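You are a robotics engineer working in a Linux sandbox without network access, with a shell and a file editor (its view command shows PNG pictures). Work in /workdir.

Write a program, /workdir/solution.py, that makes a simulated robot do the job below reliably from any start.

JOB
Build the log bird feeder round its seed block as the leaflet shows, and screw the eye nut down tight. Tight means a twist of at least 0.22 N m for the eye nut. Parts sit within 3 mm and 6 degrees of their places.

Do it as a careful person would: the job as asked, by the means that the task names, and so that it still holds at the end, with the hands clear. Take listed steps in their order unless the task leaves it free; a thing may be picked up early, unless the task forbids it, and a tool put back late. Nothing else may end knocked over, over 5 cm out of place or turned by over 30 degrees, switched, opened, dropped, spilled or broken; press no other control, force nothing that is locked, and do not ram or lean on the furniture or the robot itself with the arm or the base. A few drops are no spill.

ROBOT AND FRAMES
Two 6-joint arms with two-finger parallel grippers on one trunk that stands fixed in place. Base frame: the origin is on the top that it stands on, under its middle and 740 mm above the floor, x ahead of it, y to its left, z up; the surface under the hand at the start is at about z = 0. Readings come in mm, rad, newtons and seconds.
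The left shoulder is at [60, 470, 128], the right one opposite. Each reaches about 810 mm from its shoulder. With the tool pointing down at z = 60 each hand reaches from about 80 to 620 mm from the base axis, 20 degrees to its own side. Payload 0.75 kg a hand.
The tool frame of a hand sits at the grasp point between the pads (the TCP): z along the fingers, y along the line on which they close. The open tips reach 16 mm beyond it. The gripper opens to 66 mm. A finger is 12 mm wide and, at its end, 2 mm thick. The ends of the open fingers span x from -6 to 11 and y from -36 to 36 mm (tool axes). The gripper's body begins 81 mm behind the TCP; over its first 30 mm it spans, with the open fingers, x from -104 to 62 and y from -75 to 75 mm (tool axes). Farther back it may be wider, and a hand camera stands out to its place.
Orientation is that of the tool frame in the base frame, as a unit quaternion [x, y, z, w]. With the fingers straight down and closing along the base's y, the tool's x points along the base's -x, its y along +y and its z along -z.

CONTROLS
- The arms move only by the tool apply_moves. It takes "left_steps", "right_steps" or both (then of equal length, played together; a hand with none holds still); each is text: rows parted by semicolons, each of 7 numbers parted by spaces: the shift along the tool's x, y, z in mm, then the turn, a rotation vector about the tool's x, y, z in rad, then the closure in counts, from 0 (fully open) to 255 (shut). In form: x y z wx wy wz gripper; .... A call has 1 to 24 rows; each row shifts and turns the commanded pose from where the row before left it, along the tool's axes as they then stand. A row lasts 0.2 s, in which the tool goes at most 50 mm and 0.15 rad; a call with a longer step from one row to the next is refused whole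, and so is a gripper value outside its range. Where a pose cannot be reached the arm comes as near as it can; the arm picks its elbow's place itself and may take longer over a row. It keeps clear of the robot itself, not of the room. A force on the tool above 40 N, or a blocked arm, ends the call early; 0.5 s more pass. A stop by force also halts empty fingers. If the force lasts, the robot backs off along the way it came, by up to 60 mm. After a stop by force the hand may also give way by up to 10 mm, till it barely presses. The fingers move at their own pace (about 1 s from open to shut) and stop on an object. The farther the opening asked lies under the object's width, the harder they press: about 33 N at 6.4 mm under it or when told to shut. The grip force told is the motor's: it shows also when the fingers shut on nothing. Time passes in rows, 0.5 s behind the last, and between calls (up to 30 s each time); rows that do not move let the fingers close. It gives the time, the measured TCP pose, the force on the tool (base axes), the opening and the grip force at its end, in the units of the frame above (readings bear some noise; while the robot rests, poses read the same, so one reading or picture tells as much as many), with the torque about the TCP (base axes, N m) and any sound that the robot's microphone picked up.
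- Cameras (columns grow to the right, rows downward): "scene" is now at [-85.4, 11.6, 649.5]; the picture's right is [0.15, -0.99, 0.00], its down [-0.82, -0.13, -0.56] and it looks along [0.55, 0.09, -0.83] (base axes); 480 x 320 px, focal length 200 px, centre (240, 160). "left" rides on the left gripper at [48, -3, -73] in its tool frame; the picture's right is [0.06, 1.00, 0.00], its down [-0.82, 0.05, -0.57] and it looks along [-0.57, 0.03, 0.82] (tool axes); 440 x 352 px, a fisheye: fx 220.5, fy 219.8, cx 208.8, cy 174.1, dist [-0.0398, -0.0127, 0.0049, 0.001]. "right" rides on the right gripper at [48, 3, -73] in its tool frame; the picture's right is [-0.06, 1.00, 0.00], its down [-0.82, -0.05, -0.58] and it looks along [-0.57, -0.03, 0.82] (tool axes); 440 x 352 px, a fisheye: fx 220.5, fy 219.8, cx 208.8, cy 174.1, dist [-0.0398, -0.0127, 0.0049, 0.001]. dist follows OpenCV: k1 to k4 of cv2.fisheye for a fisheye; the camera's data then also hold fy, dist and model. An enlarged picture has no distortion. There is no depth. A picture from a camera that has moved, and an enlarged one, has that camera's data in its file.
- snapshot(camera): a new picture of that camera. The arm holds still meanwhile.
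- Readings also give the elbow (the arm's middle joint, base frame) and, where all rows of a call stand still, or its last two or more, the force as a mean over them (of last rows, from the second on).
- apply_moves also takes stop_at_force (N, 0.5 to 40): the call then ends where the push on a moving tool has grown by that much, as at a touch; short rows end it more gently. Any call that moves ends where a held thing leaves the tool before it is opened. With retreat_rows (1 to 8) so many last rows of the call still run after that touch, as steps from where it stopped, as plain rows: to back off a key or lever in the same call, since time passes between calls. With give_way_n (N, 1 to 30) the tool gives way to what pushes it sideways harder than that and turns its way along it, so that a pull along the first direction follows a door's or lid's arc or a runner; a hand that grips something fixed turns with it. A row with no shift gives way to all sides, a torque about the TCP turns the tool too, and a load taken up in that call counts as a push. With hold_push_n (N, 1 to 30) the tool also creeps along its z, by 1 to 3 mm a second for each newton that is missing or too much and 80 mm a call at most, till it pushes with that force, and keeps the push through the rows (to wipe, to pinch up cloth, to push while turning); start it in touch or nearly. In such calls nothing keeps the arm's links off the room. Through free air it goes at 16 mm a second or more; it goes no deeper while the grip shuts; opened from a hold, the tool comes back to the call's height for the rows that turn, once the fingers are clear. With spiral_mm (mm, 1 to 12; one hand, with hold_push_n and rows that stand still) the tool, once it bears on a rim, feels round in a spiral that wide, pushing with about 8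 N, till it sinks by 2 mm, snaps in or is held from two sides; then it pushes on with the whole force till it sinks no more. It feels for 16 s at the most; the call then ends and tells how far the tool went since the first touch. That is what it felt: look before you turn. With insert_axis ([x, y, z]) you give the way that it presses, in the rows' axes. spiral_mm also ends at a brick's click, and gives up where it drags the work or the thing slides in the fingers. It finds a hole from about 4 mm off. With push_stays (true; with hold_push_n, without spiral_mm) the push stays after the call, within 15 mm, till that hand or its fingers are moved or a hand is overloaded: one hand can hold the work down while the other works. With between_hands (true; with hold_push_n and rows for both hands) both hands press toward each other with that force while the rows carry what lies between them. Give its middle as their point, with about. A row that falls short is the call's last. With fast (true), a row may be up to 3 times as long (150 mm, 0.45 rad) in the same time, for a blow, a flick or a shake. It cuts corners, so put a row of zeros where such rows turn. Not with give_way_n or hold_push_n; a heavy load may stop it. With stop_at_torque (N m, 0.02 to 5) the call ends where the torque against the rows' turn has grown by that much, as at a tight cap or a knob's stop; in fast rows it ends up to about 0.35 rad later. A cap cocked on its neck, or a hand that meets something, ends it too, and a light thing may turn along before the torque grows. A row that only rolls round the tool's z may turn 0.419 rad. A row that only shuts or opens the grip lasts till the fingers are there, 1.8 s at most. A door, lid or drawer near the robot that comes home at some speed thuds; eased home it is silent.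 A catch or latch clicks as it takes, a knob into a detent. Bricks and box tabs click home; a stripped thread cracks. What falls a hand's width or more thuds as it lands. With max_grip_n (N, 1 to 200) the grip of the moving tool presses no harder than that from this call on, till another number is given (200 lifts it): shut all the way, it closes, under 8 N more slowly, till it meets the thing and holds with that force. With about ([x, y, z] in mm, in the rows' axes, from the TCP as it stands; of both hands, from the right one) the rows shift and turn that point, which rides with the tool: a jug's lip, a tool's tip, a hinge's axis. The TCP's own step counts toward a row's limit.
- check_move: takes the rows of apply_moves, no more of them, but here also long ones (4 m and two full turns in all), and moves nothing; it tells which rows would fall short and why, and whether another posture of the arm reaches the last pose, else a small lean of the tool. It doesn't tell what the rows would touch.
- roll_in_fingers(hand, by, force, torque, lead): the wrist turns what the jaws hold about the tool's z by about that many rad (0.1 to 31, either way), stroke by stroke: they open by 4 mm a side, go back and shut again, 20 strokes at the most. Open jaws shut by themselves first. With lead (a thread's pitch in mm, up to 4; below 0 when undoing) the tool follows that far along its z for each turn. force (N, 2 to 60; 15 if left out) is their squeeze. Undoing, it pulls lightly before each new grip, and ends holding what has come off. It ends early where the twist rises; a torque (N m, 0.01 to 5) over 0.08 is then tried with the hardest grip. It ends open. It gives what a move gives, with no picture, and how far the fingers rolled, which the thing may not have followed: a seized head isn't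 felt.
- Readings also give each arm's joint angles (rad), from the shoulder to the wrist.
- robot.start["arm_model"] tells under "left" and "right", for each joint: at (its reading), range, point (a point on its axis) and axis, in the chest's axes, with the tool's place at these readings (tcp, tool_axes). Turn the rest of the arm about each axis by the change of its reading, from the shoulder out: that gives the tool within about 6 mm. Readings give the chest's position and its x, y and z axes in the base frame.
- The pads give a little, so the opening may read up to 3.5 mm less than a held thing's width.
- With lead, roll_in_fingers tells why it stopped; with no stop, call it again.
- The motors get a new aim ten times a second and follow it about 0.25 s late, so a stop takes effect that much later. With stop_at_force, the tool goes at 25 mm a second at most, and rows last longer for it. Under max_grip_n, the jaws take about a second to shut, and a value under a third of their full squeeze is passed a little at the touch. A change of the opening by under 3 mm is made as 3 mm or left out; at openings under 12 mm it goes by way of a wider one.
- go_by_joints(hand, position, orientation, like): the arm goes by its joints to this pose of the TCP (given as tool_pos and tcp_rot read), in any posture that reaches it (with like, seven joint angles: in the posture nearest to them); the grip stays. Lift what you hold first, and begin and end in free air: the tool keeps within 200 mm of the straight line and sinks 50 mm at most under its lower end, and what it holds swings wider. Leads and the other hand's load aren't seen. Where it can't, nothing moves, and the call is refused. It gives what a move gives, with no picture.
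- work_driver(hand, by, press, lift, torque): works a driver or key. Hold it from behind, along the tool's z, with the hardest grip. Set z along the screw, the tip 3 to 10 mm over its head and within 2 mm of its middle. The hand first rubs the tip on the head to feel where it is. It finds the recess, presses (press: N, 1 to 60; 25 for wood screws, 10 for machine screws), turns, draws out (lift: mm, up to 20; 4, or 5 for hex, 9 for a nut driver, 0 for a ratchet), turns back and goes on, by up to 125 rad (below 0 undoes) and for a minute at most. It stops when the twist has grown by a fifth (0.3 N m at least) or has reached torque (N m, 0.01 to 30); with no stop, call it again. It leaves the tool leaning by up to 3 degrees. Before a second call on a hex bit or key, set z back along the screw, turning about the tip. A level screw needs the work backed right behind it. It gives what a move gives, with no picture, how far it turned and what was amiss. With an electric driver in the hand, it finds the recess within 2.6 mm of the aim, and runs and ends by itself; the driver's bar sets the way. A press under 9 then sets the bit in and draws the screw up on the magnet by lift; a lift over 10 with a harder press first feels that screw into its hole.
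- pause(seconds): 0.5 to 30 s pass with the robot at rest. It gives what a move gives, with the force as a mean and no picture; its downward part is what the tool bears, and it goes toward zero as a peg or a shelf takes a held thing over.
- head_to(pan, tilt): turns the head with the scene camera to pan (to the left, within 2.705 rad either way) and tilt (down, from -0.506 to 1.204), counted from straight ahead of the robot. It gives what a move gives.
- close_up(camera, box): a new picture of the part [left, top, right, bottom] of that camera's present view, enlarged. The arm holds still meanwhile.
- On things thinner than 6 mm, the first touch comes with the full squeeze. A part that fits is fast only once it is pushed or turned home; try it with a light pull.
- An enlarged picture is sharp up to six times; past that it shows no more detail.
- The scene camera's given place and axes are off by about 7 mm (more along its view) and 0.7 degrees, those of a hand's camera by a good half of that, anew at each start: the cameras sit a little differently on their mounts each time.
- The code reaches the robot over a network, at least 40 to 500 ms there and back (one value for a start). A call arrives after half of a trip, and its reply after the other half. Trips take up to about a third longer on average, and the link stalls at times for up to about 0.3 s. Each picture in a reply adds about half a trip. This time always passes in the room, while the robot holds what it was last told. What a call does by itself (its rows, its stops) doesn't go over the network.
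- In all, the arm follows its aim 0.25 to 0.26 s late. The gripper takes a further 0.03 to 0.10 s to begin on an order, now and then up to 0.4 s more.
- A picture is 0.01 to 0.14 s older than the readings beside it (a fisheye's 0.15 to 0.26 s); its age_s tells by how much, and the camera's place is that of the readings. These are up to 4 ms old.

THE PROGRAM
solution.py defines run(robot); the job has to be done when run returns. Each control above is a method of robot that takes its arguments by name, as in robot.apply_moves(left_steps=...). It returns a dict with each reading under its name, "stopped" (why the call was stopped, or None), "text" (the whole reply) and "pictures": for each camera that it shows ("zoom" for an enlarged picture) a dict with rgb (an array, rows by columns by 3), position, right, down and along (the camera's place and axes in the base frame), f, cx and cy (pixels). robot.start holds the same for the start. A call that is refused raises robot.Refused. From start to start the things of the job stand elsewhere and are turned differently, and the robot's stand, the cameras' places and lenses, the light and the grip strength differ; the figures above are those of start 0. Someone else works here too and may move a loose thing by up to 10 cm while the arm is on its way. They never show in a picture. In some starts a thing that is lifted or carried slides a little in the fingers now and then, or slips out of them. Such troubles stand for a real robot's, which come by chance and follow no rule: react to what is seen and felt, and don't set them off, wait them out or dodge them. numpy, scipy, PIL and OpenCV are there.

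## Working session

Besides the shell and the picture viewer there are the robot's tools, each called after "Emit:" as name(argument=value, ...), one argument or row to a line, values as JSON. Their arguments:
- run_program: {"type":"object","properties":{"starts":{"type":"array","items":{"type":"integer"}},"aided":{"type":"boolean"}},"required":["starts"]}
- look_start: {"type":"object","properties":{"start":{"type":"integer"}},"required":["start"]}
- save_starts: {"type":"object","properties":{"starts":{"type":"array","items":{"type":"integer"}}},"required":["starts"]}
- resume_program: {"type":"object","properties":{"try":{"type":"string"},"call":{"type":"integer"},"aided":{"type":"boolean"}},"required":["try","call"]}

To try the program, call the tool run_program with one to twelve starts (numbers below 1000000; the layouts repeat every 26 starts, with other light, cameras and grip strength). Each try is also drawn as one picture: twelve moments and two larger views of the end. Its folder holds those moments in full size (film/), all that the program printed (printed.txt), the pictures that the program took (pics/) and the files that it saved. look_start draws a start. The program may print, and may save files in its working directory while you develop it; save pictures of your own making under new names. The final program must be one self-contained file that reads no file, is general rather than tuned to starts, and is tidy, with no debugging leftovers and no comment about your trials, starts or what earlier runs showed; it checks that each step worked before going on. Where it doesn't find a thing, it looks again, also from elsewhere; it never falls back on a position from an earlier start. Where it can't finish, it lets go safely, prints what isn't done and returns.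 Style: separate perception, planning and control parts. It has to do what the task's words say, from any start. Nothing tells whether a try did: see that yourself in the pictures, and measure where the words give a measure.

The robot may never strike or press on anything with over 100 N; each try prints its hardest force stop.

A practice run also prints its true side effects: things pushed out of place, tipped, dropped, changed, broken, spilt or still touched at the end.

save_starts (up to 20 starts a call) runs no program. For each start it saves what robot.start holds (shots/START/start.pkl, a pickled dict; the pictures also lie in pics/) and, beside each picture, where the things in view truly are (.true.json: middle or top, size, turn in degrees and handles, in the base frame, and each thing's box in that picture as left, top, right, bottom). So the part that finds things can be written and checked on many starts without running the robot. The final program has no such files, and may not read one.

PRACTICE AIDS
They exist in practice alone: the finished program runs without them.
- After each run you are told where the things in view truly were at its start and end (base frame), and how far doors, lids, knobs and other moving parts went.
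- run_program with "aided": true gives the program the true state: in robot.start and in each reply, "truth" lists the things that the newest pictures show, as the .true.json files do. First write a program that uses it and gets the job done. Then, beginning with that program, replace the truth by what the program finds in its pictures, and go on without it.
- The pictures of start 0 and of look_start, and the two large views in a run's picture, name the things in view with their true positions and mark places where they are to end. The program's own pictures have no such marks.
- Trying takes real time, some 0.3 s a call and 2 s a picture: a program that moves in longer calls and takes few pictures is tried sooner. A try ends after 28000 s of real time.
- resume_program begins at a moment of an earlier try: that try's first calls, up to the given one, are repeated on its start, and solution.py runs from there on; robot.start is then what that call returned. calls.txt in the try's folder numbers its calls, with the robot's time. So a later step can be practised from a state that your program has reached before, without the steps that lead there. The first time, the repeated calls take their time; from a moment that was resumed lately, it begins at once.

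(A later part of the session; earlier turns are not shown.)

```bash
cd /workdir && cat src/f_kinematics.py src/g_planning.py src/h_control.py
```

```text
# ======================================================================================
# Planning: the arm
# ======================================================================================

def about(axis, angles):
    """Rotation matrices about base axis 0, 1 or 2, for an array of angles."""
    a, b = (axis + 1) % 3, (axis + 2) % 3
    out = np.zeros((*np.shape(angles), 3, 3))
    out[..., axis, axis] = 1
    out[..., a, a] = out[..., b, b] = np.cos(angles)
    out[..., b, a] = np.sin(angles)
    out[..., a, b] = -np.sin(angles)
    return out


class Linkage:
    """One arm's links. Its joints: waist, shoulder, elbow, forearm roll, wrist pitch, wrist roll."""

    REAL = [0, 1, 3, 4, 5, 6]
    UPPER = np.array([60.0, 0.0, 300.0])
    FOREARM = 300.0
    HAND = 199.7

    def __init__(self, model, chest):
        self.shoulder, self.lean, self.zero = np.add(model['point'][1], chest), np.eye(3), np.zeros(6)
        self.mirror = np.sign(model['axis'][0][2])
        self.signs = np.array([self.mirror, 1, 1, self.mirror, 1, self.mirror])
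        self.low, self.high = np.array(model['range'])[self.REAL].T

    def frames(self, joints):
        """Elbow, wrist, tool pose and joint axes, for an array of postures."""
        q = (joints + self.zero) * self.signs
        waist = self.lean @ about(2, q[..., 0])
        upper = waist @ about(1, q[..., 1])
        fore = upper @ about(1, q[..., 2]) @ about(2, q[..., 3])
        hand = fore @ about(1, q[..., 4]) @ about(2, q[..., 5])
        elbow = self.shoulder + upper @ self.UPPER
        wrist = elbow + fore[..., 2] * self.FOREARM
        tool = np.zeros((*q.shape[:-1], 4, 4))
        tool[..., :3, :3], tool[..., :3, 3], tool[..., 3, 3] = hand, wrist + hand[..., 2] * self.HAND, 1
        axes = np.stack([waist[..., 2], waist[..., 1], waist[..., 1], fore[..., 2], fore[..., 1], hand[..., 2]], axis=-2)
        return elbow, wrist, tool, axes * self.signs[:, None]

    def tool(self, joints):
        return self.frames(joints)[2]

    def jacobian(self, joints):
        """The tool's twist for a unit turn of each joint, as columns."""
        elbow, wrist, tool, axes = self.frames(joints)
        pivots = np.array([self.shoulder, self.shoulder, elbow, wrist, wrist, wrist])
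        return np.vstack([np.cross(axes, tool[:3, 3] - pivots).T, axes.T])

    def postures(self, tools):
        """Joint angles for an array of tool poses, and how far the wrist is from the shoulder."""
        wrist = (tools[..., :3, 3] - tools[..., :3, 2] * self.HAND - self.shoulder) @ self.lean
        stretch = np.linalg.norm(wrist, axis=-1)
        upper, crank = np.linalg.norm(self.UPPER), np.arctan2(self.UPPER[0], self.UPPER[2])
        bend = np.arccos(np.clip((stretch ** 2 - upper ** 2 - self.FOREARM ** 2) / (2 * upper * self.FOREARM), -1, 1))
        waist = np.arctan2(wrist[..., 1], wrist[..., 0])
        shoulder = (np.arctan2(np.hypot(wrist[..., 0], wrist[..., 1]), wrist[..., 2]) - crank
                    - np.arctan2(self.FOREARM * np.sin(bend), upper + self.FOREARM * np.cos(bend)))
        elbow = bend + crank
        rest = np.swapaxes(self.lean @ about(2, waist) @ about(1, shoulder + elbow), -1, -2) @ tools[..., :3, :3]
        joints = [waist, shoulder, elbow, np.arctan2(rest[..., 1, 2], rest[..., 0, 2]),
                  np.arccos(np.clip(rest[..., 2, 2], -1, 1)), np.arctan2(rest[..., 2, 1], -rest[..., 2, 0])]
        return np.stack(joints, axis=-1) * self.signs - self.zero, stretch


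# ======================================================================================
# Planning: free space, grasps and paths
# ======================================================================================

class Space:
    """The distance to the nearest obstacle, on a grid over the table."""

    CELL, FAR = 4.0, 56.0
    LOW, SIZE = np.array([40.0, -820.0, -8.0]), np.array([196, 411, 113])

    def __init__(self, bodies):
        heights = self.LOW[2] + self.CELL * np.arange(self.SIZE[2])
        self.grid = np.empty(self.SIZE, np.float32)
        self.grid[:] = np.minimum(heights, self.FAR)
        for body in bodies:
            if body.stamp is None or max(apart(body.pose, body.stamp[0])) > 0.3:
                body.stamp = body.pose, [self._patch(solid, body.pose) for solid in body.shape.solids]
            for cells, distances in body.stamp[1]:
                np.minimum(self.grid[cells], distances, out=self.grid[cells])

    def _patch(self, solid, where):
        corners = (carry(where, solid.corners) - self.LOW) / self.CELL
        first = np.clip(corners.min(axis=0) - self.FAR / self.CELL, 0, self.SIZE).astype(int)
        last = np.clip(corners.max(axis=0) + self.FAR / self.CELL + 2, 0, self.SIZE).astype(int)
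        cells = tuple(slice(a, b) for a, b in zip(first, last))
        x, y, z = (np.float32(low + self.CELL * index) for low, index in zip(self.LOW, np.ogrid[cells]))
        distances = np.full(last - first, -np.inf, np.float32)
        for a, b, c, d in np.float32(solid.planes @ inverse(where)):
            np.maximum(distances, (a * x + b * y) + (c * z + d), out=distances)
        return cells, distances

    def distance(self, points):
        index = ((points - self.LOW) / self.CELL).reshape(-1, 3)
        index[:, 2] = np.maximum(index[:, 2], 0)
        return map_coordinates(self.grid, index.T, order=1, cval=self.FAR).reshape(points.shape[:-1])


class Outline:
    """The gripper as dots, each with the margin that it has to keep."""

    def __init__(self):
        pieces = [(TIPS[side], 5.0, side) for side in TIPS] + [(ROOTS[side], 12.0, side) for side in ROOTS]
        rows = [(*dot, side, 0.3 * (spacing - 5))
                for shape, spacing, side in [*pieces, (PALM, 18.0, 0)] for dot in shape.dots(spacing)]
        rows = np.array(rows)
        self.closed, self.side = rows[:, :3], rows[:, 3]
        self.margins = rows[:, 4] + 0.04 * np.maximum(-self.closed[:, 2], 0)

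    def dots(self, openings):
        return self.closed + np.multiply.outer(np.multiply.outer(openings, self.side / 2), Y)


GRIPPER = Outline()


def clearance(link, postures, openings, space, load=None):
    """How far the arm, and the dots of what it holds, keep from obstacles in each posture."""
    elbow, wrist, tools, _ = link.frames(postures)
    forearm = wrist[:, None] + np.linspace(0, 1, 9)[:, None] * (elbow - wrist)[:, None]
    gaps = [space.distance(carry(tools, GRIPPER.dots(openings))) - GRIPPER.margins,
            2 * (space.distance(forearm) - 45)]
    if load is not None:
        gaps.append(space.distance(carry(tools, load)))
    return np.hstack(gaps).min(axis=1)


def strain(link, tools):
    """The postures for these tool poses, and a cost for nearness to their limits (inf: beyond)."""
    postures, stretch = link.postures(tools)
    low, high = link.low + 0.06, link.high - 0.06
    low[4], high[4] = 0.2, 1.85
    room = np.minimum(postures - low, high - postures).min(axis=-1)
    cost = np.maximum(stretch - 565, 0) ** 2 / 500 + np.maximum(0.25 - room, 0) ** 2 * 40
    return postures, np.where((stretch < 600) & (room > 0), cost, np.inf)


def stance_costs(link, stations, openings, space):
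    """The cost of having the tool at all of several stations (stations x choices x 4 x 4)."""
    postures, cost = strain(link, stations)
    cost = cost.max(axis=0)
    cost[np.abs(np.diff(postures, axis=0)).max(axis=(0, 2), initial=0) > 1.2] = np.inf
    openings = np.broadcast_to(openings, cost.shape)
    gap = np.full(len(cost), np.inf)
    for at_station in postures:
        live = np.flatnonzero(np.isfinite(cost) & (gap > 1))
        for chunk in np.array_split(live, len(live) // 500 + 1):
            gap[chunk] = np.minimum(gap[chunk], clearance(link, at_station[chunk], openings[chunk], space))
    return np.where(gap > 1, cost + np.maximum(7 - np.minimum(gap, 7), 0) ** 2 / 8, np.inf)


def path_is_free(link, corners, opening, space, load):
    """Whether straight moves of the joints through these postures keep a safe distance."""
    postures = np.vstack([np.linspace(a, b, int(np.abs(b - a).max() / 0.025) + 2) for a, b in zip(corners, corners[1:])])
    gaps = clearance(link, postures, opening, space, load)
    places = link.tool(postures)[:, :3, 3]
    needed = np.min([gaps[k] - 1 + 0.15 * np.linalg.norm(places - places[k], axis=1) for k in (0, -1)], axis=0)
    return np.all(gaps >= np.minimum(needed, 14))


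def find_path(link, start, goal, opening, space, load=None):
    """A short list of postures that leads freely from start to goal, or None."""
    def free(*corners):
        return path_is_free(link, corners, opening, space, load)

    def raised(posture, height):
        return link.postures(shift(z=height) @ link.tool(posture))[0] if height else posture

    if free(start, goal):
        return [start, goal]
    random = np.random.default_rng(0)
    ways = [[start, raised(start, a), raised(goal, b), goal] for a in (0, 30, 70, 130) for b in (0, 30, 70, 130)]
    for spread in np.repeat([0.12, 0.25, 0.4], 40):
        shares = np.sort(random.uniform(0, 1, (2, 1)), axis=0)
        between = start + shares * (goal - start) + spread * (random.normal(size=6) * 0.7 + random.normal(size=(2, 6)) * 0.5 - np.eye(6)[1])
        ways.append([start, *between, goal])
    ways = [np.array(way) for way in ways]
    ways = [way for way in ways if np.isfinite(strain(link, link.tool(way[1:-1]))[1]).all()
            and np.all((way[:, 4] > 0.1) & (np.abs(way[:, 3]) < 3) & (np.abs(way[:, 5]) < 3.05))]
    weights = np.array([3, 3, 2, 0.7, 1, 0.3])
    for way in sorted(ways, key=lambda way: np.linalg.norm(np.diff(way, axis=0) * weights, axis=1).sum()):
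        if free(*way):
            return list(way)
    return None


BACK_OFF = 40.0


def lift_for(kind, seat):
    """How high over its seat a part begins its way down: parts with a hole start above the rod."""
    if kind in (LOG, GABLE):
        return 25.0
    hole = {SEED_BLOCK: -DIM['seed_half'], ROOF: -DIM['ridge_h']}.get(kind, 0.0)
    return DIM['rod_top'] - seat[2, 3] - hole + 15


def best_turns(link, where, turns, tools, openings, rise, space):
    """For each grasp, the least cost of holding a part there, and the part's pose that gives it."""
    places = where @ turns
    at = (places[:, None] @ tools).reshape(-1, 4, 4)
    heights = np.linspace(0, rise, int(rise / 45) + 2)
    stations = np.array([at @ shift(z=-BACK_OFF), *(shift(z=height) @ at for height in heights)])
    cost = stance_costs(link, stations, np.tile(openings, len(turns)), space).reshape(len(turns), -1)
    return cost.min(axis=0), places[cost.argmin(axis=0)]


def taking_costs(link, part, space):
    kind = part.kind
    return best_turns(link, part.pose, kind.alike, kind.tools, np.minimum(kind.widths + 12, FULL_OPENING), 25.0, space)


def seating_costs(link, kind, seat, tools, widths, space):
    return best_turns(link, seat, kind.seated, tools, widths + 7, lift_for(kind, seat), space)


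# ======================================================================================
# Control: the arms
# ======================================================================================

class Trouble(Exception):
    """A step has not worked out."""


class Drift:
    """Where the hand truly is for given joint readings, as learnt from looks.

    The state is an offset for each joint, a shift and a turn of the arm's foot, and a twist
    of the hand that holds only near the posture of the last look.
    """

    NEAR = np.diag([1.5] * 3 + [0.006] * 3) ** 2

    def __init__(self, plain):
        self.plain, self.link = plain, copy.copy(plain)
        self.state, self.last = np.zeros(18), np.zeros(6)
        self.covariance = np.diag([0.03] * 6 + [7.0] * 3 + [0.012] * 3 + [0.0] * 6) ** 2
        self.covariance[12:, 12:] = self.NEAR

    def _kept(self, joints):
        return np.exp(-np.linalg.norm((joints - self.last) * (2, 2, 2, 1, 1, 0.5)) ** 2)

    def hand(self, joints):
        return nudge(self.link.tool(joints), self._kept(joints) * self.state[12:])

    def posture(self, hand):
        near = self._kept(self.link.postures(hand)[0]) * self.state[12:]
        return self.link.postures(nudge(hand, -near))[0]

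    def _foresee(self, joints):
        """The hand's twist for each of the state's numbers, and the state's covariance, in this posture."""
        foot = np.eye(6)
        foot[:3, 3:] = np.cross(np.eye(3), self.link.tool(joints)[:3, 3] - self.link.shoulder).T
        keep = np.concatenate([np.ones(12), np.full(6, min(self._kept(joints), 0.95))])
        covariance = self.covariance * np.outer(keep, keep)
        covariance[12:, 12:] += (1 - keep[-1] ** 2) * self.NEAR
        return np.hstack([self.link.jacobian(joints), foot, np.eye(6)]), covariance

    def doubt(self, joints):
        """The covariance of the hand's pose."""
        basis, covariance = self._foresee(joints)
        return basis @ covariance @ basis.T

    def learn(self, joints, hand, doubt):
        """Take in a look that has put the hand at this pose, and has left this doubt."""
        basis, covariance = self._foresee(joints)
        before = basis @ covariance @ basis.T
        gain = covariance @ basis.T @ np.linalg.inv(before)
        error = offset(hand, self.hand(joints))
        self.state[12:] *= self._kept(joints)
        self.state += gain @ error
        self.covariance, self.last = covariance - gain @ (before - doubt) @ gain.T, joints
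        self.link.zero = self.state[:6].copy()
        self.link.shoulder, self.link.lean = self.plain.shoulder + self.state[6:9], rotation(self.state[9:12])
        self.state[12:] = offset(hand, self.link.tool(joints))


class Arm:
    """One arm: the bodies that stand for it, and its moves. Poses are true ones, not readings."""

    def __init__(self, rig, side):
        self.rig, self.side = rig, side
        start = rig.robot.start
        self.plain = Linkage(start['arm_model'][side], start['chest position'])
        self.drift = Drift(self.plain)
        self.link = self.drift.link
        self.hand = Body(np.eye(4))
        self.tips = [Body(np.eye(4), TIPS[s], self.hand) for s in (-1, 1)]
        self.roots = [Body(np.eye(4), ROOTS[s], self.hand) for s in (-1, 1)]
        self.limbs = [Body(np.eye(4), LIMB), Body(np.eye(4), LIMB)]
        self.palm = Body(np.eye(4), PALM, self.hand)
        self.bodies = [*self.tips, *self.roots, self.palm, *self.limbs]
        self.held, self.width, self.closure = None, 0.0, 0
        self.sag = np.array([0, -10, 1, 0, -3, 0]) / 1000
        self.friction = np.array([3, 15, 10, 8, 6, 9]) / 1000
        self.way = np.zeros(6)
        self.read(start)
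        self.aim, self.aim_known = self.plain.tool(self.joints), False
        reading = pose(start[side + '_tool_pos'], Rotation.from_quat(start[side + '_tcp_rot']).as_matrix())
        self.camera = Camera(inverse(reading) @ given_pose(start['pictures'][side]), self.hand)

    def read(self, reply):
        self.joints = np.array(reply[self.side + '_joint angles'])[Linkage.REAL]
        self.opening = reply[self.side + '_opening']
        self.hand.pose = self.drift.hand(self.joints)
        for sign, tip, root in zip((-1, 1), self.tips, self.roots):
            tip.local = root.local = shift(y=sign * self.opening / 2)
        elbow, wrist = self.link.frames(self.joints)[:2]
        for limb, a, b in zip(self.limbs, (self.link.shoulder, elbow), (elbow, wrist)):
            limb.pose = pose(a, axes_from(b - a, np.cross(b - a, Z) + 1e-3))

    def _rows(self, aims):
        """Rows that take the commanded pose through these poses, split where a step is too long."""
        rows = []
        for aim in aims:
            distance, angle = apart(aim, self.aim)
            count = int(max(distance / 48, angle / 8.3)) + 1
            start, twist = self.aim, offset(aim, self.aim)
            for k in range(1, count + 1):
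                target = nudge(start, twist * k / count)
                step, self.aim = inverse(self.aim) @ target, target
                rows.append(' '.join(f'{value:.5f}' for value in [*step[:3, 3], *rotvec(step)]) + f' {self.closure}')
        return rows

    def send(self, aims, **options):
        """Play the rows for these commanded poses; the last reply tells whether they were stopped."""
        rows = self._rows(aims)
        for first in range(0, len(rows), 24):
            reply = self.rig.call('apply_moves', **{self.side + '_steps': ';'.join(rows[first:first + 24])}, **options)
            if reply['stopped']:
                self.lose_aim()
                break
        return reply

    def lose_aim(self):
        self.aim, self.aim_known = self.plain.tool(self.joints + self.sag), False

    def renew_aim(self, aim=None):
        """In free air, make the commanded pose known again: where the hand is, or at a new aim."""
        aim = self.plain.tool(self.joints + self.sag) if aim is None else aim
        self.rig.call('go_by_joints', hand=self.side, position=aim[:3, 3].tolist(),
                      orientation=Rotation.from_matrix(aim[:3, :3]).as_quat().tolist())
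        self.aim, self.aim_known = aim, True

    def leads(self, postures):
        """Commanded poses for these postures: each joint is led by its sag, and by its friction in the way it goes."""
        aims, last = [], self.joints
        for posture in postures:
            moves = np.abs(posture - last) > 0.0009
            self.way, last = np.where(moves, np.sign(posture - last), self.way), np.where(moves, posture, last)
            aims.append(last + self.sag + self.way * self.friction)
        return self.plain.tool(np.array(aims))

    def _paced(self, postures, pace):
        """Postures for the rows of a move along these, at up to pace mm a row, gentle at both ends."""
        places = carry(self.plain.tool(postures), [(0, 0, 0), (0, 0, -200), (150, 0, 0)])
        steps = np.maximum(np.linalg.norm(np.diff(places, axis=0), axis=2).max(axis=1),
                           200 * np.abs(np.diff(postures, axis=0)).max(axis=1))
        along = np.concatenate([[0], np.cumsum(steps + 1e-6)])
        count = int(along[-1] / pace + min(along[-1] / 8, 2.5)) + 1
        speeds = np.minimum(np.minimum(np.arange(count), np.arange(count)[::-1]) + 1, 3)
        at = along[-1] * np.cumsum(speeds) / speeds.sum()
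        return np.column_stack([np.interp(at, along, column) for column in postures.T])

    def follow(self, postures, pace=30.0, free=True, **options):
        """Move through these postures. In free air, learn from where the joints come to rest."""
        start, goal = self.joints, postures[-1]
        aims = self.leads(self._paced(np.vstack([start, postures]), pace))
        reply = self.send([*aims, aims[-1]], **options)
        if reply['stopped'] and not options:
            raise Trouble(f"the {self.side} arm was stopped: {reply['stopped']}")
        error = goal - self.joints
        if free and np.abs(error).max() > 0.06:
            self.lose_aim()
            raise Trouble(f'the {self.side} arm has fallen short')
        if free:
            error = error * (np.abs(postures - start).max(axis=0) > 0.0009)
            error = error * np.where((np.abs(self.joints - start) < 0.0005) & (np.abs(error) < 0.004), 1.6, 1)
            self.sag = self.sag + 0.7 * error
            self.friction = np.clip(self.friction + 0.3 * self.way * error, 0.001, 0.035)
        return reply

    def glide(self, goal, pace=15.0, within=None, **options):
        """Move the hand straight to a pose, and then correct it till it is within so many mm."""
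        reply = self.follow(np.array([self.drift.posture(p) for p in line(self.hand.pose, goal)[1:]]), pace, **options)
        if within:
            self.settle(goal, within)
        return reply

    def settle(self, goal, within):
        for _ in range(4):
            distance, angle = apart(goal, self.hand.pose)
            if distance + 0.7 * angle < within:
                return
            self.follow(self.drift.posture(goal)[None])

    def travel(self, goal, space):
        """Take the hand to a pose by a free path."""
        if not self.aim_known:
            self.renew_aim()
        load = self.held and carry(self.held.local, self.held.kind.dots)
        corners = find_path(self.link, self.joints, self.drift.posture(goal), self.opening, space, load)
        if corners is None:
            raise Trouble(f'no free path for the {self.side} arm')
        self.follow(np.vstack([np.linspace(a, b, 20)[1:] for a, b in zip(corners, corners[1:])]), 25.0 if self.held else 35.0)

    def spread(self, opening):
        """Set the fingers so far apart."""
        self.closure = int(round(255 * (1 - np.clip(opening / FULL_OPENING, 0, 1))))
        self.send([self.aim] * 2)

    def squeeze(self, force):
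        self.closure = 255
        self.send([self.aim] * 3, max_grip_n=force)


class Rig:
    """The robot with its two arms, whose bodies follow every reply."""

    def __init__(self, robot):
        self.robot = robot
        self.arms = [Arm(self, 'left'), Arm(self, 'right')]

    def call(self, control, **arguments):
        try:
            reply = getattr(self.robot, control)(**arguments)
        except self.robot.Refused as refusal:
            raise Trouble(f'{control} was refused: {refusal}') from refusal
        for arm in self.arms:
            if arm.side + '_joint angles' in reply:
                arm.read(reply)
        return reply

    def other(self, arm):
        return self.arms[arm is self.arms[0]]

    def bodies(self):
        return [body for arm in self.arms for body in arm.bodies]
```

```bash
cd /workdir && cat src/i_looks.py src/j_job.py exp/dbg.py exp/e4.py build.py dev.py layouts.py
```

```text
# ======================================================================================
# Perception: looking through the robot's cameras
# ======================================================================================

class Eyes:
    """Takes pictures, and brings the world and the hands into line with them."""

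    def __init__(self, rig, world):
        self.rig, self.world = rig, world
        self.head = self.wide = None

    def _picture(self, camera, box=None):
        if box is None:
            return self.rig.call('snapshot', camera=camera)['pictures'][camera]
        return self.rig.call('close_up', camera=camera, box=[int(edge) for edge in box])['pictures']['zoom']

    def _close_view(self, name, whole, centre, radius):
        """An enlarged view of a ball of space, from the camera that took the whole view."""
        middle = whole.project(centre)
        half = max(radius * whole.focal[0] / np.linalg.norm(centre - whole.position), 27)
        half = np.minimum(np.array([1.5 if name == 'scene' else 1, 1]) * int(half), whole.size // 2)
        middle = np.clip(middle, half, whole.size - half).round()
        return View(self._picture(name, [*(middle - half), *(middle + half)]), whole.parent)

    def _panorama(self):
        """Six enlarged pictures of the table, joined into one."""
        tile = np.array([3, 2]) * min(int(self.wide.focal[0] / 5), 53)
        top = self.wide.project(np.array([760.0, 0, 70]))[1]
        corner = np.clip([self.wide.size[0] / 2 - 1.5 * tile[0], top], 0, self.wide.size - tile * (3, 2)).astype(int)
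        rows = [[self._picture('scene', [*(corner + tile * (i, j)), *(corner + tile * (i + 1, j + 1))])
                 for i in range(3)] for j in range(2)]
        return dict(rows[0][0], rgb=np.vstack([np.hstack([picture['rgb'] for picture in row]) for row in rows]))

    def blockers(self, view):
        """All that may hide something from a view."""
        own = [arm.palm for arm in self.rig.arms if view.rides_on(arm.hand)]
        return [self.world.table, *self.world.parts, *(body for body in self.rig.bodies() if body not in own)]

    def calibrate_hand(self, arm):
        """Find where the hand's camera sits, from the fingertips at several openings."""
        arm.camera.balance(self._picture(arm.side))
        sights = []
        for opening in (25.0, 45.0, FULL_OPENING):
            arm.spread(opening)
            view = View(self._picture(arm.side, (100, 80, 320, 300)), arm.camera)
            sights.append((view, [copy.copy(tip) for tip in arm.tips], [copy.copy(root) for root in arm.roots]))
        Fit(sights, {arm.camera: information(4.0, 0.4)}).run((16, 12, 8, 5, 3, 2, 1, 1))

    def first_survey(self):
        """Set up the head camera by the things that stand on the table, and find all parts."""
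        world = self.world
        self.rig.call('head_to', pan=0.0, tilt=0.9)
        picture = self._picture('scene')
        self.head = Camera(given_pose(picture))
        self.head.balance(picture)
        self.wide = View(picture, self.head)
        view = View(self._panorama(), self.head)
        world.table = find_table(self.wide)
        for bar in (0.7, 0.6, 0.5):
            world.discover(view, (RACK, FLOOR), self.rig.bodies(), bar)
        if not world.parts:
            raise Trouble('the feeder floor is not in sight')
        ahead = self.head.pose[:3, 2]
        along = shift(*(ahead * np.mean([part.position[2] for part in world.parts]) / -ahead[2]))
        for body in (self.head, *world.parts):
            body.pose = along @ body.pose
        self._settle(view, world.parts, information(12.0, 0.7))
        world.table = find_table(self.wide)
        for bar in (0.75, 0.6, 0.4):
            world.discover(self.wide, (LEAFLET,), self.rig.bodies(), bar)
        self._discover(view, self.rig.bodies(), information(5.0, 0.5))

    def _settle(self, view, parts, head_belief=None):
        """Put these parts down on what bears them, and fit them (and perhaps the head camera) to a view."""
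        for part in sorted(parts, key=lambda part: part.kind not in FIXTURES):
            lower(part, view.position, self.world.of(FLOOR, RACK, PARTS_TRAY))
        free = {part: rest_belief(part.kind) for part in parts}
        if head_belief is not None:
            free[self.head] = head_belief
        Fit([(view, parts, self.blockers(view))], free).run((4.0, 2.0, 1.5))

    def _discover(self, view, blockers, head_belief=None):
        known = [] if head_belief is not None else list(self.world.parts)
        for bar in (0.72, 0.66, 0.6, 0.52):
            self.world.discover(view, KINDS[1:], blockers, bar)
        found = [part for part in self.world.parts if part not in known and part.kind is not LEAFLET]
        if found:
            self._settle(view, found, head_belief)

    def survey(self):
        """Forget the parts that are no longer where they were, and find them anew."""
        world = self.world
        view = View(self._panorama(), self.head)
        parts = world.loose()
        fit = Fit([(view, [*parts, *world.feeder()], self.blockers(view))],
                  {part: rest_belief(part.kind, slip=3.0, swing=3.0) for part in (*parts, world.floor)}).run((3.0, 1.5))
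        gone = [part for part in parts if fit.support(part)[0] < 0.5]
        world.parts = [part for part in world.parts if part not in gone]
        self._discover(view, self.rig.bodies())

    def _sight(self, view):
        """The parts that lie in a view, with all that may hide them."""
        parts = [part for part in self.world.parts if part.kind is not LEAFLET
                 and view.shows(view.project(carry(part.pose, part.kind.dots))).any()]
        return view, parts, self.blockers(view)

    def look(self, arm, target=None, close=None, helper=None, head=None, held_belief=None):
        """Fit the hand, what it holds, the feeder and the target to new pictures.

        close and head are balls (centre, radius) to enlarge in the hand's and the head's camera;
        helper is the other arm, whose camera then looks too.
        """
        arms = [arm, helper] if helper else [arm]
        views = {each: [View(self._picture(each.side), each.camera)] for each in arms}
        for each in arms if close else ():
            views[each].append(self._close_view(each.side, views[each][0], *close))
        sights = [self._sight(view) for each in arms for view in views[each]]
        if head:
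            sights.append(self._sight(self._close_view('scene', self.wide, *head)))
        seen = list(dict.fromkeys(part for _, parts, _ in sights for part in parts))
        free = {each.hand: np.linalg.inv(each.drift.doubt(each.joints)) for each in arms}
        others = [part for part in self.world.loose() if part in seen and part is not target]
        free.update({part: information(2.0, 2.0) for part in others})
        free[self.world.floor] = information((2.0, 2.0, 0.1), (0.1, 0.1, 0.7))
        if target and target.parent is None:
            free[target] = rest_belief(target.kind, slip=4.0, swing=4.0)
        for each in self.rig.arms:
            if each.held in seen:
                free[each.held] = held_belief if held_belief is not None else information((1.5, 0.5, 1.5), (1.5, 3.0, 1.5), each.hand.pose)
        for each in arms:
            doubt = np.sqrt(np.diag(each.drift.doubt(each.joints))[3:].sum()) / DEG
            if doubt > 1.5:
                resting = [part for part in seen if not part.rides_on(each.hand)]
                wrist = carry(each.hand.pose, -150 * Z)
                swing_into_place(views[each][:1], each.hand, wrist, resting, self.blockers(views[each][0]), min(2.5 * doubt, 7.0))
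        fit = Fit(sights, free).run((8.0, 4.0, 2.0, 1.2))
        fit.share = fit.support(*seen)[0]
        fit.shares = {part: fit.support(part) for part in seen}
        fit.undo(others)
        if fit.share < 0.4:
            fit.undo(free)
            raise Trouble(f'the {arm.side} camera does not show things where they should be')
        for each in arms:
            each.drift.learn(each.joints, each.hand.pose, fit.covariance_of(each.hand))
        return fit
# ======================================================================================
# The job
# ======================================================================================

def tool_at(position, lean=0.0, toward=0.0):
    """A tool pose that points down, leaning by so many degrees toward a heading."""
    return shift(*position) @ turn(Z, toward) @ turn(Y, 180 - lean)


class Builder:
    def __init__(self, robot):
        self.rig, self.world = Rig(robot), World()
        self.eyes = Eyes(self.rig, self.world)

    def space(self, arm=None):
        """The obstacles for an arm: the parts that it does not hold, and the other arm."""
        bodies = [part for part in self.world.parts if not any(part is each.held for each in self.rig.arms)]
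        if arm:
            other = self.rig.other(arm)
            bodies += other.bodies + [other.held] * bool(other.held)
        return Space(bodies)

    @staticmethod
    def rest_pose(arm):
        return tool_at((300, np.sign(arm.link.shoulder[1]) * 480, 290))

    def begin(self):
        """Raise both hands out of the head camera's view, set up the cameras and find the parts."""
        for arm in self.rig.arms:
            arm.follow((arm.joints - 0.22 * np.eye(6)[1])[None], free=False)
            arm.renew_aim(self.rest_pose(arm))
            self.eyes.calibrate_hand(arm)
        self.eyes.first_survey()

    def park(self, arm):
        if apart(arm.hand.pose, self.rest_pose(arm))[0] > 40:
            arm.travel(self.rest_pose(arm), self.space(arm))

    def approach(self, arm, station):
        """Go to a station near things; where the hand's place there is in doubt, look from farther back first."""
        for back in (130.0, 70.0):
            doubt = arm.drift.doubt(arm.drift.posture(station))
            if np.sqrt(np.trace(doubt[:3, :3])) > back / 14:
                stops = [station @ shift(z=-back), shift(z=back / 2) @ station @ shift(z=-back / 2), shift(z=back) @ station]
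                costs = stance_costs(arm.link, np.array([stops]), arm.opening, self.space(arm))
                if np.isfinite(costs.min()):
                    arm.travel(stops[np.argmin(costs)], self.space(arm))
                    self.eyes.look(arm)
        arm.travel(station, self.space(arm))

    def take(self, arm, part, tool, width):
        """Grip a part with the tool at this pose in the part's frame, and lift it a little."""
        kind = part.kind
        arm.spread(width + 12)
        small = kind in (COLLAR, NUT)
        self.approach(arm, part.pose @ tool @ shift(z=-BACK_OFF))
        for _ in range(3):
            fit = self.eyes.look(arm, part, close=(part.position, 45.0) if small else None)
            if fit.shares.get(part, (0, 0))[0] < 0.45:
                raise Trouble(f'the {kind.name} is not where it was')
            station = part.pose @ tool @ shift(z=-BACK_OFF)
            distance, angle = apart(station, arm.hand.pose)
            if distance < 4 and angle < 3:
                break
            arm.glide(station)
        arm.glide(part.pose @ tool @ shift(z=-12), within=1.5)
        arm.glide(part.pose @ tool, within=1.2)
        arm.squeeze(kind.squeeze)
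        if abs(arm.opening + 1.5 - width) > 4:
            raise Trouble(f'the fingers have not closed on the {kind.name}')
        part.attach(arm.hand)
        arm.held, arm.width = part, width
        arm.glide(shift(z=25) @ arm.hand.pose)

    def hover(self, arm, seat, height):
        return shift(z=height) @ self.world.floor.pose @ seat @ inverse(arm.held.local)

    def align(self, arm, seat, height, marks, within, **sights):
        """Look and correct, till the marks of the held part are within so many mm of straight above their places."""
        for _ in range(6):
            self.eyes.look(arm, **sights)
            error = carry(arm.held.pose, marks) - carry(self.world.floor.pose @ seat, marks)
            print('    align', np.round(error, 1).tolist())
            if np.linalg.norm(error[:, :2], axis=1).max() < within and np.abs(error[:, 2] - height).max() < 2.5:
                return
            arm.glide(self.hover(arm, seat, height), within=within)

    def release(self, arm, seat):
        part = arm.held
        arm.spread(arm.width + 7)
        part.parent, part.local, arm.held = self.world.floor, seat, None
        arm.glide(arm.hand.pose @ shift(z=-BACK_OFF))
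        fit = self.eyes.look(arm)
        print('    seated', fit.shares.get(part))

    def lay(self, arm, seat):
        """Lay the held log or gable into the notches."""
        self.approach(arm, self.hover(arm, seat, 25))
        self.eyes.look(arm)
        arm.glide(self.hover(arm, seat, 8), within=1.0)
        self.align(arm, seat, 8, [(-45, 0, 0), (45, 0, 0)], 0.9)
        arm.glide(self.hover(arm, seat, 0), pace=3.0, free=False)
        self.release(arm, seat)

    def thread(self, arm, seat):
        """Lower the held part over the rod."""
        kind = arm.held.kind
        top = lift_for(kind, seat) - 15
        self.approach(arm, self.hover(arm, seat, top + 15))
        rod = carry(self.world.floor.pose, DIM['rod_top'] * Z)
        mouth = carry(inverse(seat), (DIM['rod_top'] - top) * Z)
        self.eyes.look(arm, head=(rod - 90 * Z, 150))
        arm.glide(self.hover(arm, seat, top + 4), within=1.0)
        self.align(arm, seat, top + 4, [mouth], 0.6, head=(rod, 90))
        return top
import pickle,time,traceback
np.set_printoptions(precision=1,suppress=True,linewidth=220)
def P6(p): return np.r_[p[:3,3],Rotation.from_matrix(p[:3,:3]).as_euler('ZYX',degrees=True)]
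def overlay(view,bodies,blockers=(),S=2):
    im=cv2.resize(view.rgb[:,:,::-1].clip(0,255).astype(np.uint8),None,fx=S,fy=S,interpolation=cv2.INTER_CUBIC)
    tr=Trace(view,list(bodies),[*bodies,*[b for b in blockers if b not in bodies]])
    if len(tr.local):
        tr.scan(3);e,m=tr.match(tr.points(),1.2)
        for p,a,s,mm in zip(tr.pixels,tr.across,tr.span,m):
            t=a[::-1]*(1,-1)*s*0.25
            cv2.line(im,tuple((((p-t+.5)*S-.5)*16).astype(int)),tuple((((p+t+.5)*S-.5)*16).astype(int)),(255,255,0) if mm>0.4 else (255,0,255),1,cv2.LINE_AA,4)
    return im
DBG=dict(n=0,calls=0,t=0,t0=time.time())
_look=Eyes.look
def look(self,arm,*a,**k):
    DBG['n']+=1;n=DBG['n'];_run=Fit.run;last=[]
    def run(f,s):
        _run(f,s)
        if not last:
            for i,(v,B,bl) in enumerate(f.sights):
                if B: cv2.imwrite(f'L{n:03d}_{i}.jpg',overlay(v,B+(arm.tips if v.parent is arm.camera else []),bl,1.5),[cv2.IMWRITE_JPEG_QUALITY,88])
        last.append(f);return f
    Fit.run=run;before=arm.drift.hand(arm.joints);held=arm.held and arm.held.local;fl=self.world.floor.pose
    try: fit=_look(self,arm,*a,**k)
    finally:
        Fit.run=_run
        tg=a[0] if a else arm.held;f=last[0] if last else None
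        print(f"  L{n} c{DBG['calls']} {arm.side[0]} share %.2f"%getattr(f,'share',0),'%.2f'%f.shares[tg][0] if hasattr(f,'shares') and tg in f.shares else '','hand',offset(arm.hand.pose,before)*[1,1,1,57,57,57],
              *(['held',offset(arm.held.local,held)*[1,1,1,57,57,57]] if held is not None else []),'floor',(offset(self.world.floor.pose,fl)*[1,1,1,57,57,57])[[0,1,5]])
    return fit
Eyes.look=look
_call=Rig.call
def call(self,c,**k):
    r=_call(self,c,**k);DBG['calls']+=1;DBG['t']=r.get('t',DBG['t']);DBG['last']=r
    if r['stopped'] or any(w in r['text'].lower() for w in ('sound','short','thud','click','crack')): print('  !!',DBG['calls'],c,r['stopped'],'|',' / '.join(l for l in r['text'].split('\n') if not l.startswith(('left_','right_','t:','chest','head p')))[:300])
    return r
Rig.call=call
_squeeze=Arm.squeeze
def squeeze(self,f):
    _squeeze(self,f);print('  grip',self.side,self.opening,DBG['last'][self.side+'_finger_force'])
Arm.squeeze=squeeze
def show(B):
    print(' | '.join(p.kind.name[:4]+str(P6(p.pose).round(0).astype(int).tolist()).replace(', ',',') for p in B.world.parts))
_send=Arm.send;JL=[]
def send(self,aims,**k):
    q0=self.joints;r=_send(self,aims,**k)
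    JL.append((self.side,q0,self.plain.postures(np.array(aims))[0],self.joints,DBG['calls'],self.held is not None));pickle.dump(JL,open('joints.pkl','wb'));return r
Arm.send=send
_follow=Arm.follow;FL={}
def follow(self,p,*a,**k):
    try: return _follow(self,p,*a,**k)
    finally: FL[DBG['calls']]=p[-1];pickle.dump(FL,open('goals.pkl','wb'))
Arm.follow=follow
def direct(B,kind,seat):
    sp=B.space();best=None
    for arm in B.rig.arms:
        b,places=seating_costs(arm.link,kind,B.world.floor.pose@seat,kind.tools,kind.widths,sp)
        for part in B.world.loose(kind):
            a,poses=taking_costs(arm.link,part,sp);c=a+b+kind.costs;k=c.argmin()
            if best is None or c[k]<best[0]: best=(c[k],arm,part,inverse(part.pose)@poses[k]@kind.tools[k],k,places[k])
    c,arm,part,tool,k,place=best
    print(kind.name,'cost',c,arm.side,P6(part.pose),'tool',P6(part.pose@tool),'->',P6(place@kind.tools[k]),'t',DBG['t'],time.time()-DBG['t0'])
    if not np.isfinite(c): raise Trouble('no grasp')
    B.park(B.rig.other(arm))
    B.take(arm,part,tool,kind.widths[k])
    return arm,inverse(B.world.floor.pose)@place@kind.tools[k]@inverse(tool)
def run(robot):
    B=Builder(robot)
    try:
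        B.begin();show(B)
        for a in B.rig.arms: print(P6(a.camera.local))
        for kind,seats in assembly()[:2]:
            for seat in sorted(seats,key=lambda s:-(B.world.floor.pose@s)[1,3]-(B.world.floor.pose@s)[0,3]):
                try: arm,seat=direct(B,kind,seat)
                except Trouble as e: print(e);continue
                if kind is LOG: B.lay(arm,seat)
                else:
                    top=B.thread(arm,seat)
                    for h in (top-12,top-60,top-120,10):
                        arm.glide(B.hover(arm,seat,h),pace=8,free=False);B.eyes.look(arm);print(h,(arm.held.position-B.world.floor.position))
                    arm.glide(B.hover(arm,seat,0),pace=3,free=False);B.release(arm,seat)
    except Exception: traceback.print_exc(file=__import__('sys').stdout)
    for a in B.rig.arms: print(a.side,a.sag*1000,a.friction*1000,a.drift.state[:12]*np.r_[[1000]*6,1,1,1,1000,1000,1000])
"""build.py [test_file]: concatenate src (and a test file that overrides run) into solution.py"""
import glob,sys
src=''.join(open(f).read() for f in sorted(glob.glob('/workdir/src/*.py')))
for f in sys.argv[1:]: src+='\n\n'+open(f).read()
open('/workdir/solution.py','w').write(src.rstrip()+'\n')
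compile(src,'solution.py','exec')
"""development loader: exec the src modules into one namespace"""
import glob,os,json,pickle,sys,time
_src=''.join(open(f).read() for f in sorted(glob.glob('/workdir/src/*.py')))
open('/tmp/all_src.py','w').write(_src)
exec(compile(_src,'/tmp/all_src.py','exec'))
np.set_printoptions(precision=2,suppress=True,linewidth=220)
def load_pic(path):
    d=json.load(open(path.replace('.png','.json')))
    d={k:(np.array(v) if isinstance(v,list) else v) for k,v in d.items()}
    d['rgb']=cv2.imread(path)[:,:,::-1].copy()
    return d
def grid(ims,cols,out='/workdir/m.png'):
    h=max(i.shape[0] for i in ims);w=max(i.shape[1] for i in ims)
    M=np.zeros((h*((len(ims)+cols-1)//cols),w*cols,3),np.uint8)
    for k,i in enumerate(ims): M[k//cols*h:k//cols*h+i.shape[0],k%cols*w:k%cols*w+i.shape[1]]=i
    cv2.imwrite(out,M)
def overlay(view,bodies,blockers=(),S=2,crop=None):
    im=cv2.resize(view.rgb[:,:,::-1].clip(0,255).astype(np.uint8),None,fx=S,fy=S,interpolation=cv2.INTER_CUBIC)
    tr=Trace(view,list(bodies),[*bodies,*[b for b in blockers if b not in bodies]])
    if len(tr.local):
        tr.scan(3)
        e,m=tr.match(tr.points(),1.2)
        for p,a,s,mm in zip(tr.pixels,tr.across,tr.span,m):
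            t=a[::-1]*(1,-1)*s*0.25
            c=(255,255,0) if mm>0.4 else (255,0,255)
            cv2.line(im,tuple((((p-t+.5)*S-.5)*16).astype(int)),tuple((((p+t+.5)*S-.5)*16).astype(int)),c,1,cv2.LINE_AA,4)
    if crop is not None: im=im[int(crop[1]*S):int(crop[3]*S),int(crop[0]*S):int(crop[2]*S)]
    return im
def P6(p): return np.r_[p[:3,3],Rotation.from_matrix(p[:3,:3]).as_euler('ZYX',degrees=True)]
"""approximate true worlds of the 26 layouts, for offline planner tests"""
from dev import *
def truth(s):
    T={}
    for c in ['scene','left','right']:
        for t in json.load(open(f'/workdir/shots/{s}/pics/000_{c}.true.json'))['things']: T[(t['name'],tuple(t['centre']))]=t
    return list(T.values())
NAMED={'feeder floor':FLOOR,'notched log':LOG,'gable':GABLE,'seed block':SEED_BLOCK,'feeder roof':ROOF,'copper collar':COLLAR,'eye nut':NUT}
def from_truth(t):
    k=NAMED[t['name']];s=k.shape
    R=turn(Z,t['yaw']+(90 if k is ROOF else 0))@turn(X,0 if k is ROOF else t['tilt'])
    return Part(k,shift(*t['centre'])@R@shift(*(-(s.low+s.high)/2)))
def layout(s):
    B=[from_truth(t) for t in truth(s) if t['name'] in NAMED]
    logs=[b for b in B if b.kind is LOG and b.position[2]>20]
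    c=(np.min([b.position for b in logs],0)+np.max([b.position for b in logs],0))/2;yaw=wrapped(heading(logs[0].pose[:3,0])-90,180)
    B.append(Part(RACK,shift(c[0],c[1])@turn(Z,yaw)))
    g=min([b for b in B if b.kind is GABLE],key=lambda b:b.position[1])
    B.append(Part(PARTS_TRAY,shift(*g.position[:2])@turn(Z,wrapped(heading(g.pose[:3,0]),180))@shift(45,132)))
    B.append(Part(LEAFLET,shift(285,0)))
    return B
_st=pickle.load(open('/workdir/shots/1/start.pkl','rb'))
LINK={h:Linkage(_st['arm_model'][h],_st['chest position']) for h in ('left','right')}
```

View /workdir/start0/pics/000_scene.png

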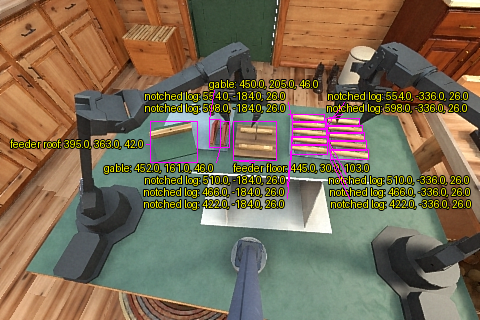

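```bash
cd /workdir && ls runs | tail -20; ls runs/015_start1 | head -50; cat runs/015_start1/printed.txt | cut -c1-200
```

```text
010_start1
010_start27
011_start1
011_start20
011_start27
011_start53
012_start28
012_start31
012_start33
012_start35
012_start37
012_start40
012_start43
012_start47
012_start50
012_start51
013_start1
014_start1
015_start1
015_start28
L001_0.jpg
L002_0.jpg
L003_0.jpg
L004_0.jpg
L004_1.jpg
L005_0.jpg
L005_1.jpg
L006_0.jpg
L006_1.jpg
L007_0.jpg
L007_1.jpg
L008_0.jpg
L008_1.jpg
L009_0.jpg
L009_1.jpg
L010_0.jpg
L010_1.jpg
L011_0.jpg
L012_0.jpg
L013_0.jpg
L014_0.jpg
L015_0.jpg
L016_0.jpg
L017_0.jpg
L018_0.jpg
L019_0.jpg
L020_0.jpg
L021_0.jpg
L022_0.jpg
L023_0.jpg
L024_0.jpg
L025_0.jpg
L026_0.jpg
L027_0.jpg
calls.txt
film
film.png
goals.pkl
joints.pkl
pics
printed.txt
solution.py
log [509,-246,0,-180,0,0] | floo[445,27,0,-81,0,0] | leaf[302,46,-21,-7,0,0] | gabl[456,165,26,1,0,0] | gabl[455,210,26,1,0,0] | roof[451,383,82,94,2,-2] | seed[588,188,48,-98,0,0] | log[421,-170,26,9
[ 49.9  -4.5 -80.1  86.6   0.  -35. ]
[ 50.4   4.1 -73.9  93.3   0.  -35.1]
seed block cost 0.13510432592338942 left [588.4 188.1  48.4 -98.    0.1   0.1] tool [ 585.2  186.1   55.2 -147.9   54.1 -180. ] -> [443.9  30.9  58.3 109.2  54.  180. ] t 23.1 48.3116888999939
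  L1 c29 l share 0.92  hand [ 1.2 15.8 -0.2  0.2 -0.1  0.9] floor [0. 0. 0.]
  L2 c31 l share 0.90 0.92 hand [-0.3  0.9  0.6 -0.1 -0.1 -0. ] floor [0. 0. 0.]
  grip left 52.6 9.6
  L3 c43 l share 0.76 0.72 hand [-2.5  1.  -0.6  0.3  1.2 -0.3] held [-1.1  1.6  1.2  0.6  1.5  0.1] floor [-0.1  0.1 -0. ]
  L4 c46 l share 0.83 0.77 hand [-0.9  0.1 -0.2 -0.  -0.3 -0.1] held [ 0.   0.2 -0.  -0.4 -0.3 -0.1] floor [-0.  -0.1  0. ]
  L5 c53 l share 0.78 0.73 hand [-0.4 -0.3 -0.8  0.   0.1 -0.1] held [-0.   0.1  0.1  0.6 -0.3  0.4] floor [ 0. -0.  0.]
    align [[1.1, 0.9, 194.6]]
  L6 c60 l share 0.79 0.76 hand [ 0.4  0.1  0.4 -0.  -0.   0. ] held [ 0.   0.2 -0.3  0.4 -0.1  0.4] floor [ 0. -0. -0.]
    align [[2.7, 2.3, 198.5]]
  L7 c67 l share 0.81 0.80 hand [ 0.5  0.2  0.1 -0.  -0.   0. ] held [ 0.1 -0.2 -0.1 -1.  -0.1 -0.7] floor [-0. -0.  0.]
    align [[-0.0, 1.6, 199.6]]
  L8 c71 l share 0.79 0.74 hand [-0.5 -0.3 -0.4 -0.1  0.1 -0.1] held [-0.2 -0.1  0.2  0.7  0.2  0.3] floor [ 0.1 -0.  -0. ]
    align [[-0.8, -0.9, 195.0]]
  L9 c78 l share 0.80 0.77 hand [ 0.1  0.4 -0.5  0.1  0.  -0. ] held [ 0.1  0.2 -0.1  0.7 -0.1  0.7] floor [-0.1 -0.   0. ]
    align [[-1.1, -0.4, 198.0]]
  L10 c85 l share 0.79 0.78 hand [ 0.  -0.2  0.  -0.  -0.  -0. ] held [ 0.1 -0.2 -0.  -0.1  0.1 -0.2] floor [ 0.1  0.  -0. ]
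    align [[-0.1, 0.8, 195.5]]
  L11 c90 l share 0.72 0.69 hand [ 0.  0.  0.  0. -0.  0.] held [-0.1  0.1  0.1  0.6  0.6  0.4] floor [-0.1 -0.2 -0. ]
179.7 [  1.2  -1.  233.2]
  L12 c92 l share 0.69 0.68 hand [ 0.   0.3  0.   0.1 -0.1  0. ] held [ 0.1 -0.3 -0.1  0.1  0.6 -0.3] floor [ 0.6 -0.8 -0. ]
131.7 [ -0.3   0.6 184.7]
  L13 c94 l share 0.71 0.75 hand [-0.5 -0.2 -0.4  0.1  0.1 -0. ] held [-0.2  0.2  0.1 -0.2 -0.4  0.4] floor [0.2 0.  0. ]
71.69999999999999 [ -0.4  -1.5 124.4]
  L14 c96 l share 0.74 0.59 hand [-0.3 -0.2 -0.4 -0.1  0.  -0.1] held [-0.5  0.1  0.4  0.1  1.3  0.1] floor [ 0.2 -0.1  0.1]
10 [ 1.9 -0.2 62.4]
  L15 c100 l share 0.72  hand [-0.2  0.4 -0.9  0.1  0.1  0. ] floor [ 0.5 -0.7 -0. ]
    seated (np.float64(0.36905148635237717), np.float64(424.42807964913277))
log cost 3.73166512122254 right [ 597.8 -168.9   25.7  -90.4   -0.6    1. ] tool [ 597.4 -203.1   36.6  -89.6   38.4 -178.7] -> [ 405.3   64.5   45.2 -170.6   38.9 -180. ] t 146.2 208.5403344631195
  L16 c105 r share 0.83  hand [-0.8 14.8 -0.5  0.1 -0.8 -0.6] floor [0.1 0.6 0. ]
  L17 c107 r share 0.80 0.88 hand [ 0.5  1.   0.5  0.1 -0.   0. ] floor [0. 0. 0.]
  grip right 21.0 19.0
  L18 c121 r share 0.78 0.78 hand [ 4.3  3.6  1.4 -0.6  0.3 -0.2] held [ 0.6 -0.5 -0.2 -0.  -0.2  0.4] floor [ 0.6  0.4 -0.1]
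  L19 c123 r share 0.75 0.67 hand [-0.1 -0.4 -0.9 -0.  -0.1  0. ] held [ 0.  -0.1  0.1 -0.   0.   0.1] floor [-0.4  0.2 -0.1]
  L20 c129 r share 0.76 0.66 hand [0.5 0.4 1.  0.  0.  0. ] held [ 0.1 -0.  -0.1 -0.1  0.1  0.1] floor [-0.3  0.   0.1]
    align [[0.9, -0.9, 9.1], [0.8, -0.6, 8.8]]
  L21 c131 r share 0.76 0.64 hand [-0.1 -0.  -0.8 -0.   0.  -0. ] held [ 0.  -0.  -0.  -0.1 -0.   0.1] floor [0.3 0.2 0.1]
    align [[-0.2, -0.5, 7.6], [-0.2, -0.2, 7.7]]
  L22 c135 r share 0.79  hand [-0.4  0.1  0.  -0.1  0.1  0.1] floor [ 0.4 -0.  -0.2]
    seated (np.float64(0.7483722513966107), np.float64(328.13160743323175))
log cost 2.7639227716433443 right [ 553.1 -169.2   25.9  -89.6   -0.1    2.4] tool [ 554.3 -199.8   33.5   85.6  -31.6 -171. ] -> [ 424.3  -23.4   42.4    3.1  -31.5 -168.5] t 213.7 281.7047517299652
  L23 c139 r share 0.88 0.97 hand [-0.3 -0.5  0.   0.  -0.  -0.1] floor [-0.3 -0.8  0. ]
  L24 c141 r share 0.88 0.97 hand [ 0.3  0.1  0.2  0.  -0.1 -0. ] floor [-0.5 -0.2  0. ]
  grip right 20.6 19.6
  L25 c153 r share 0.73 0.70 hand [ 0.1 -1.7 -2.  -0.2 -0.9  0. ] held [ 0.3 -0.  -0.4 -0.5 -0.   0.1] floor [ 1.3 -0.1 -0.2]
  L26 c156 r share 0.71 0.64 hand [-0.   0.1 -0.4 -0.   0.   0. ] held [ 0.1  0.  -0.2 -0.3 -0.3 -0.2] floor [ 0.2 -0.   0.1]
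    align [[-0.0, -0.1, 7.6], [-0.1, 0.1, 7.9]]
  L27 c160 r share 0.74  hand [-0.6  0.2 -0.   0.  -0.1  0. ] floor [-0.  -0.5  0.3]
    seated (np.float64(0.7966315123797463), np.float64(453.00997451520374))
left [ 2.2 -5.8 -8.4  4.2 -3.3 -0.8] [1.9 8.8 7.4 5.8 4.2 6.1] [ -4.4 -12.4  23.3  -7.    0.3  15.3  -0.6  10.1  -0.1  -0.9   0.2   0.8]
right [ -1.  -20.8  -8.7  -3.6  -2.   -7.4] [ 4.1 14.1  8.   2.4  3.7  6.6] [  5.4   3.4  -5.7  -3.3 -20.1   7.5  -4.9  11.5  -1.5   3.5  -1.4   1.5]
```

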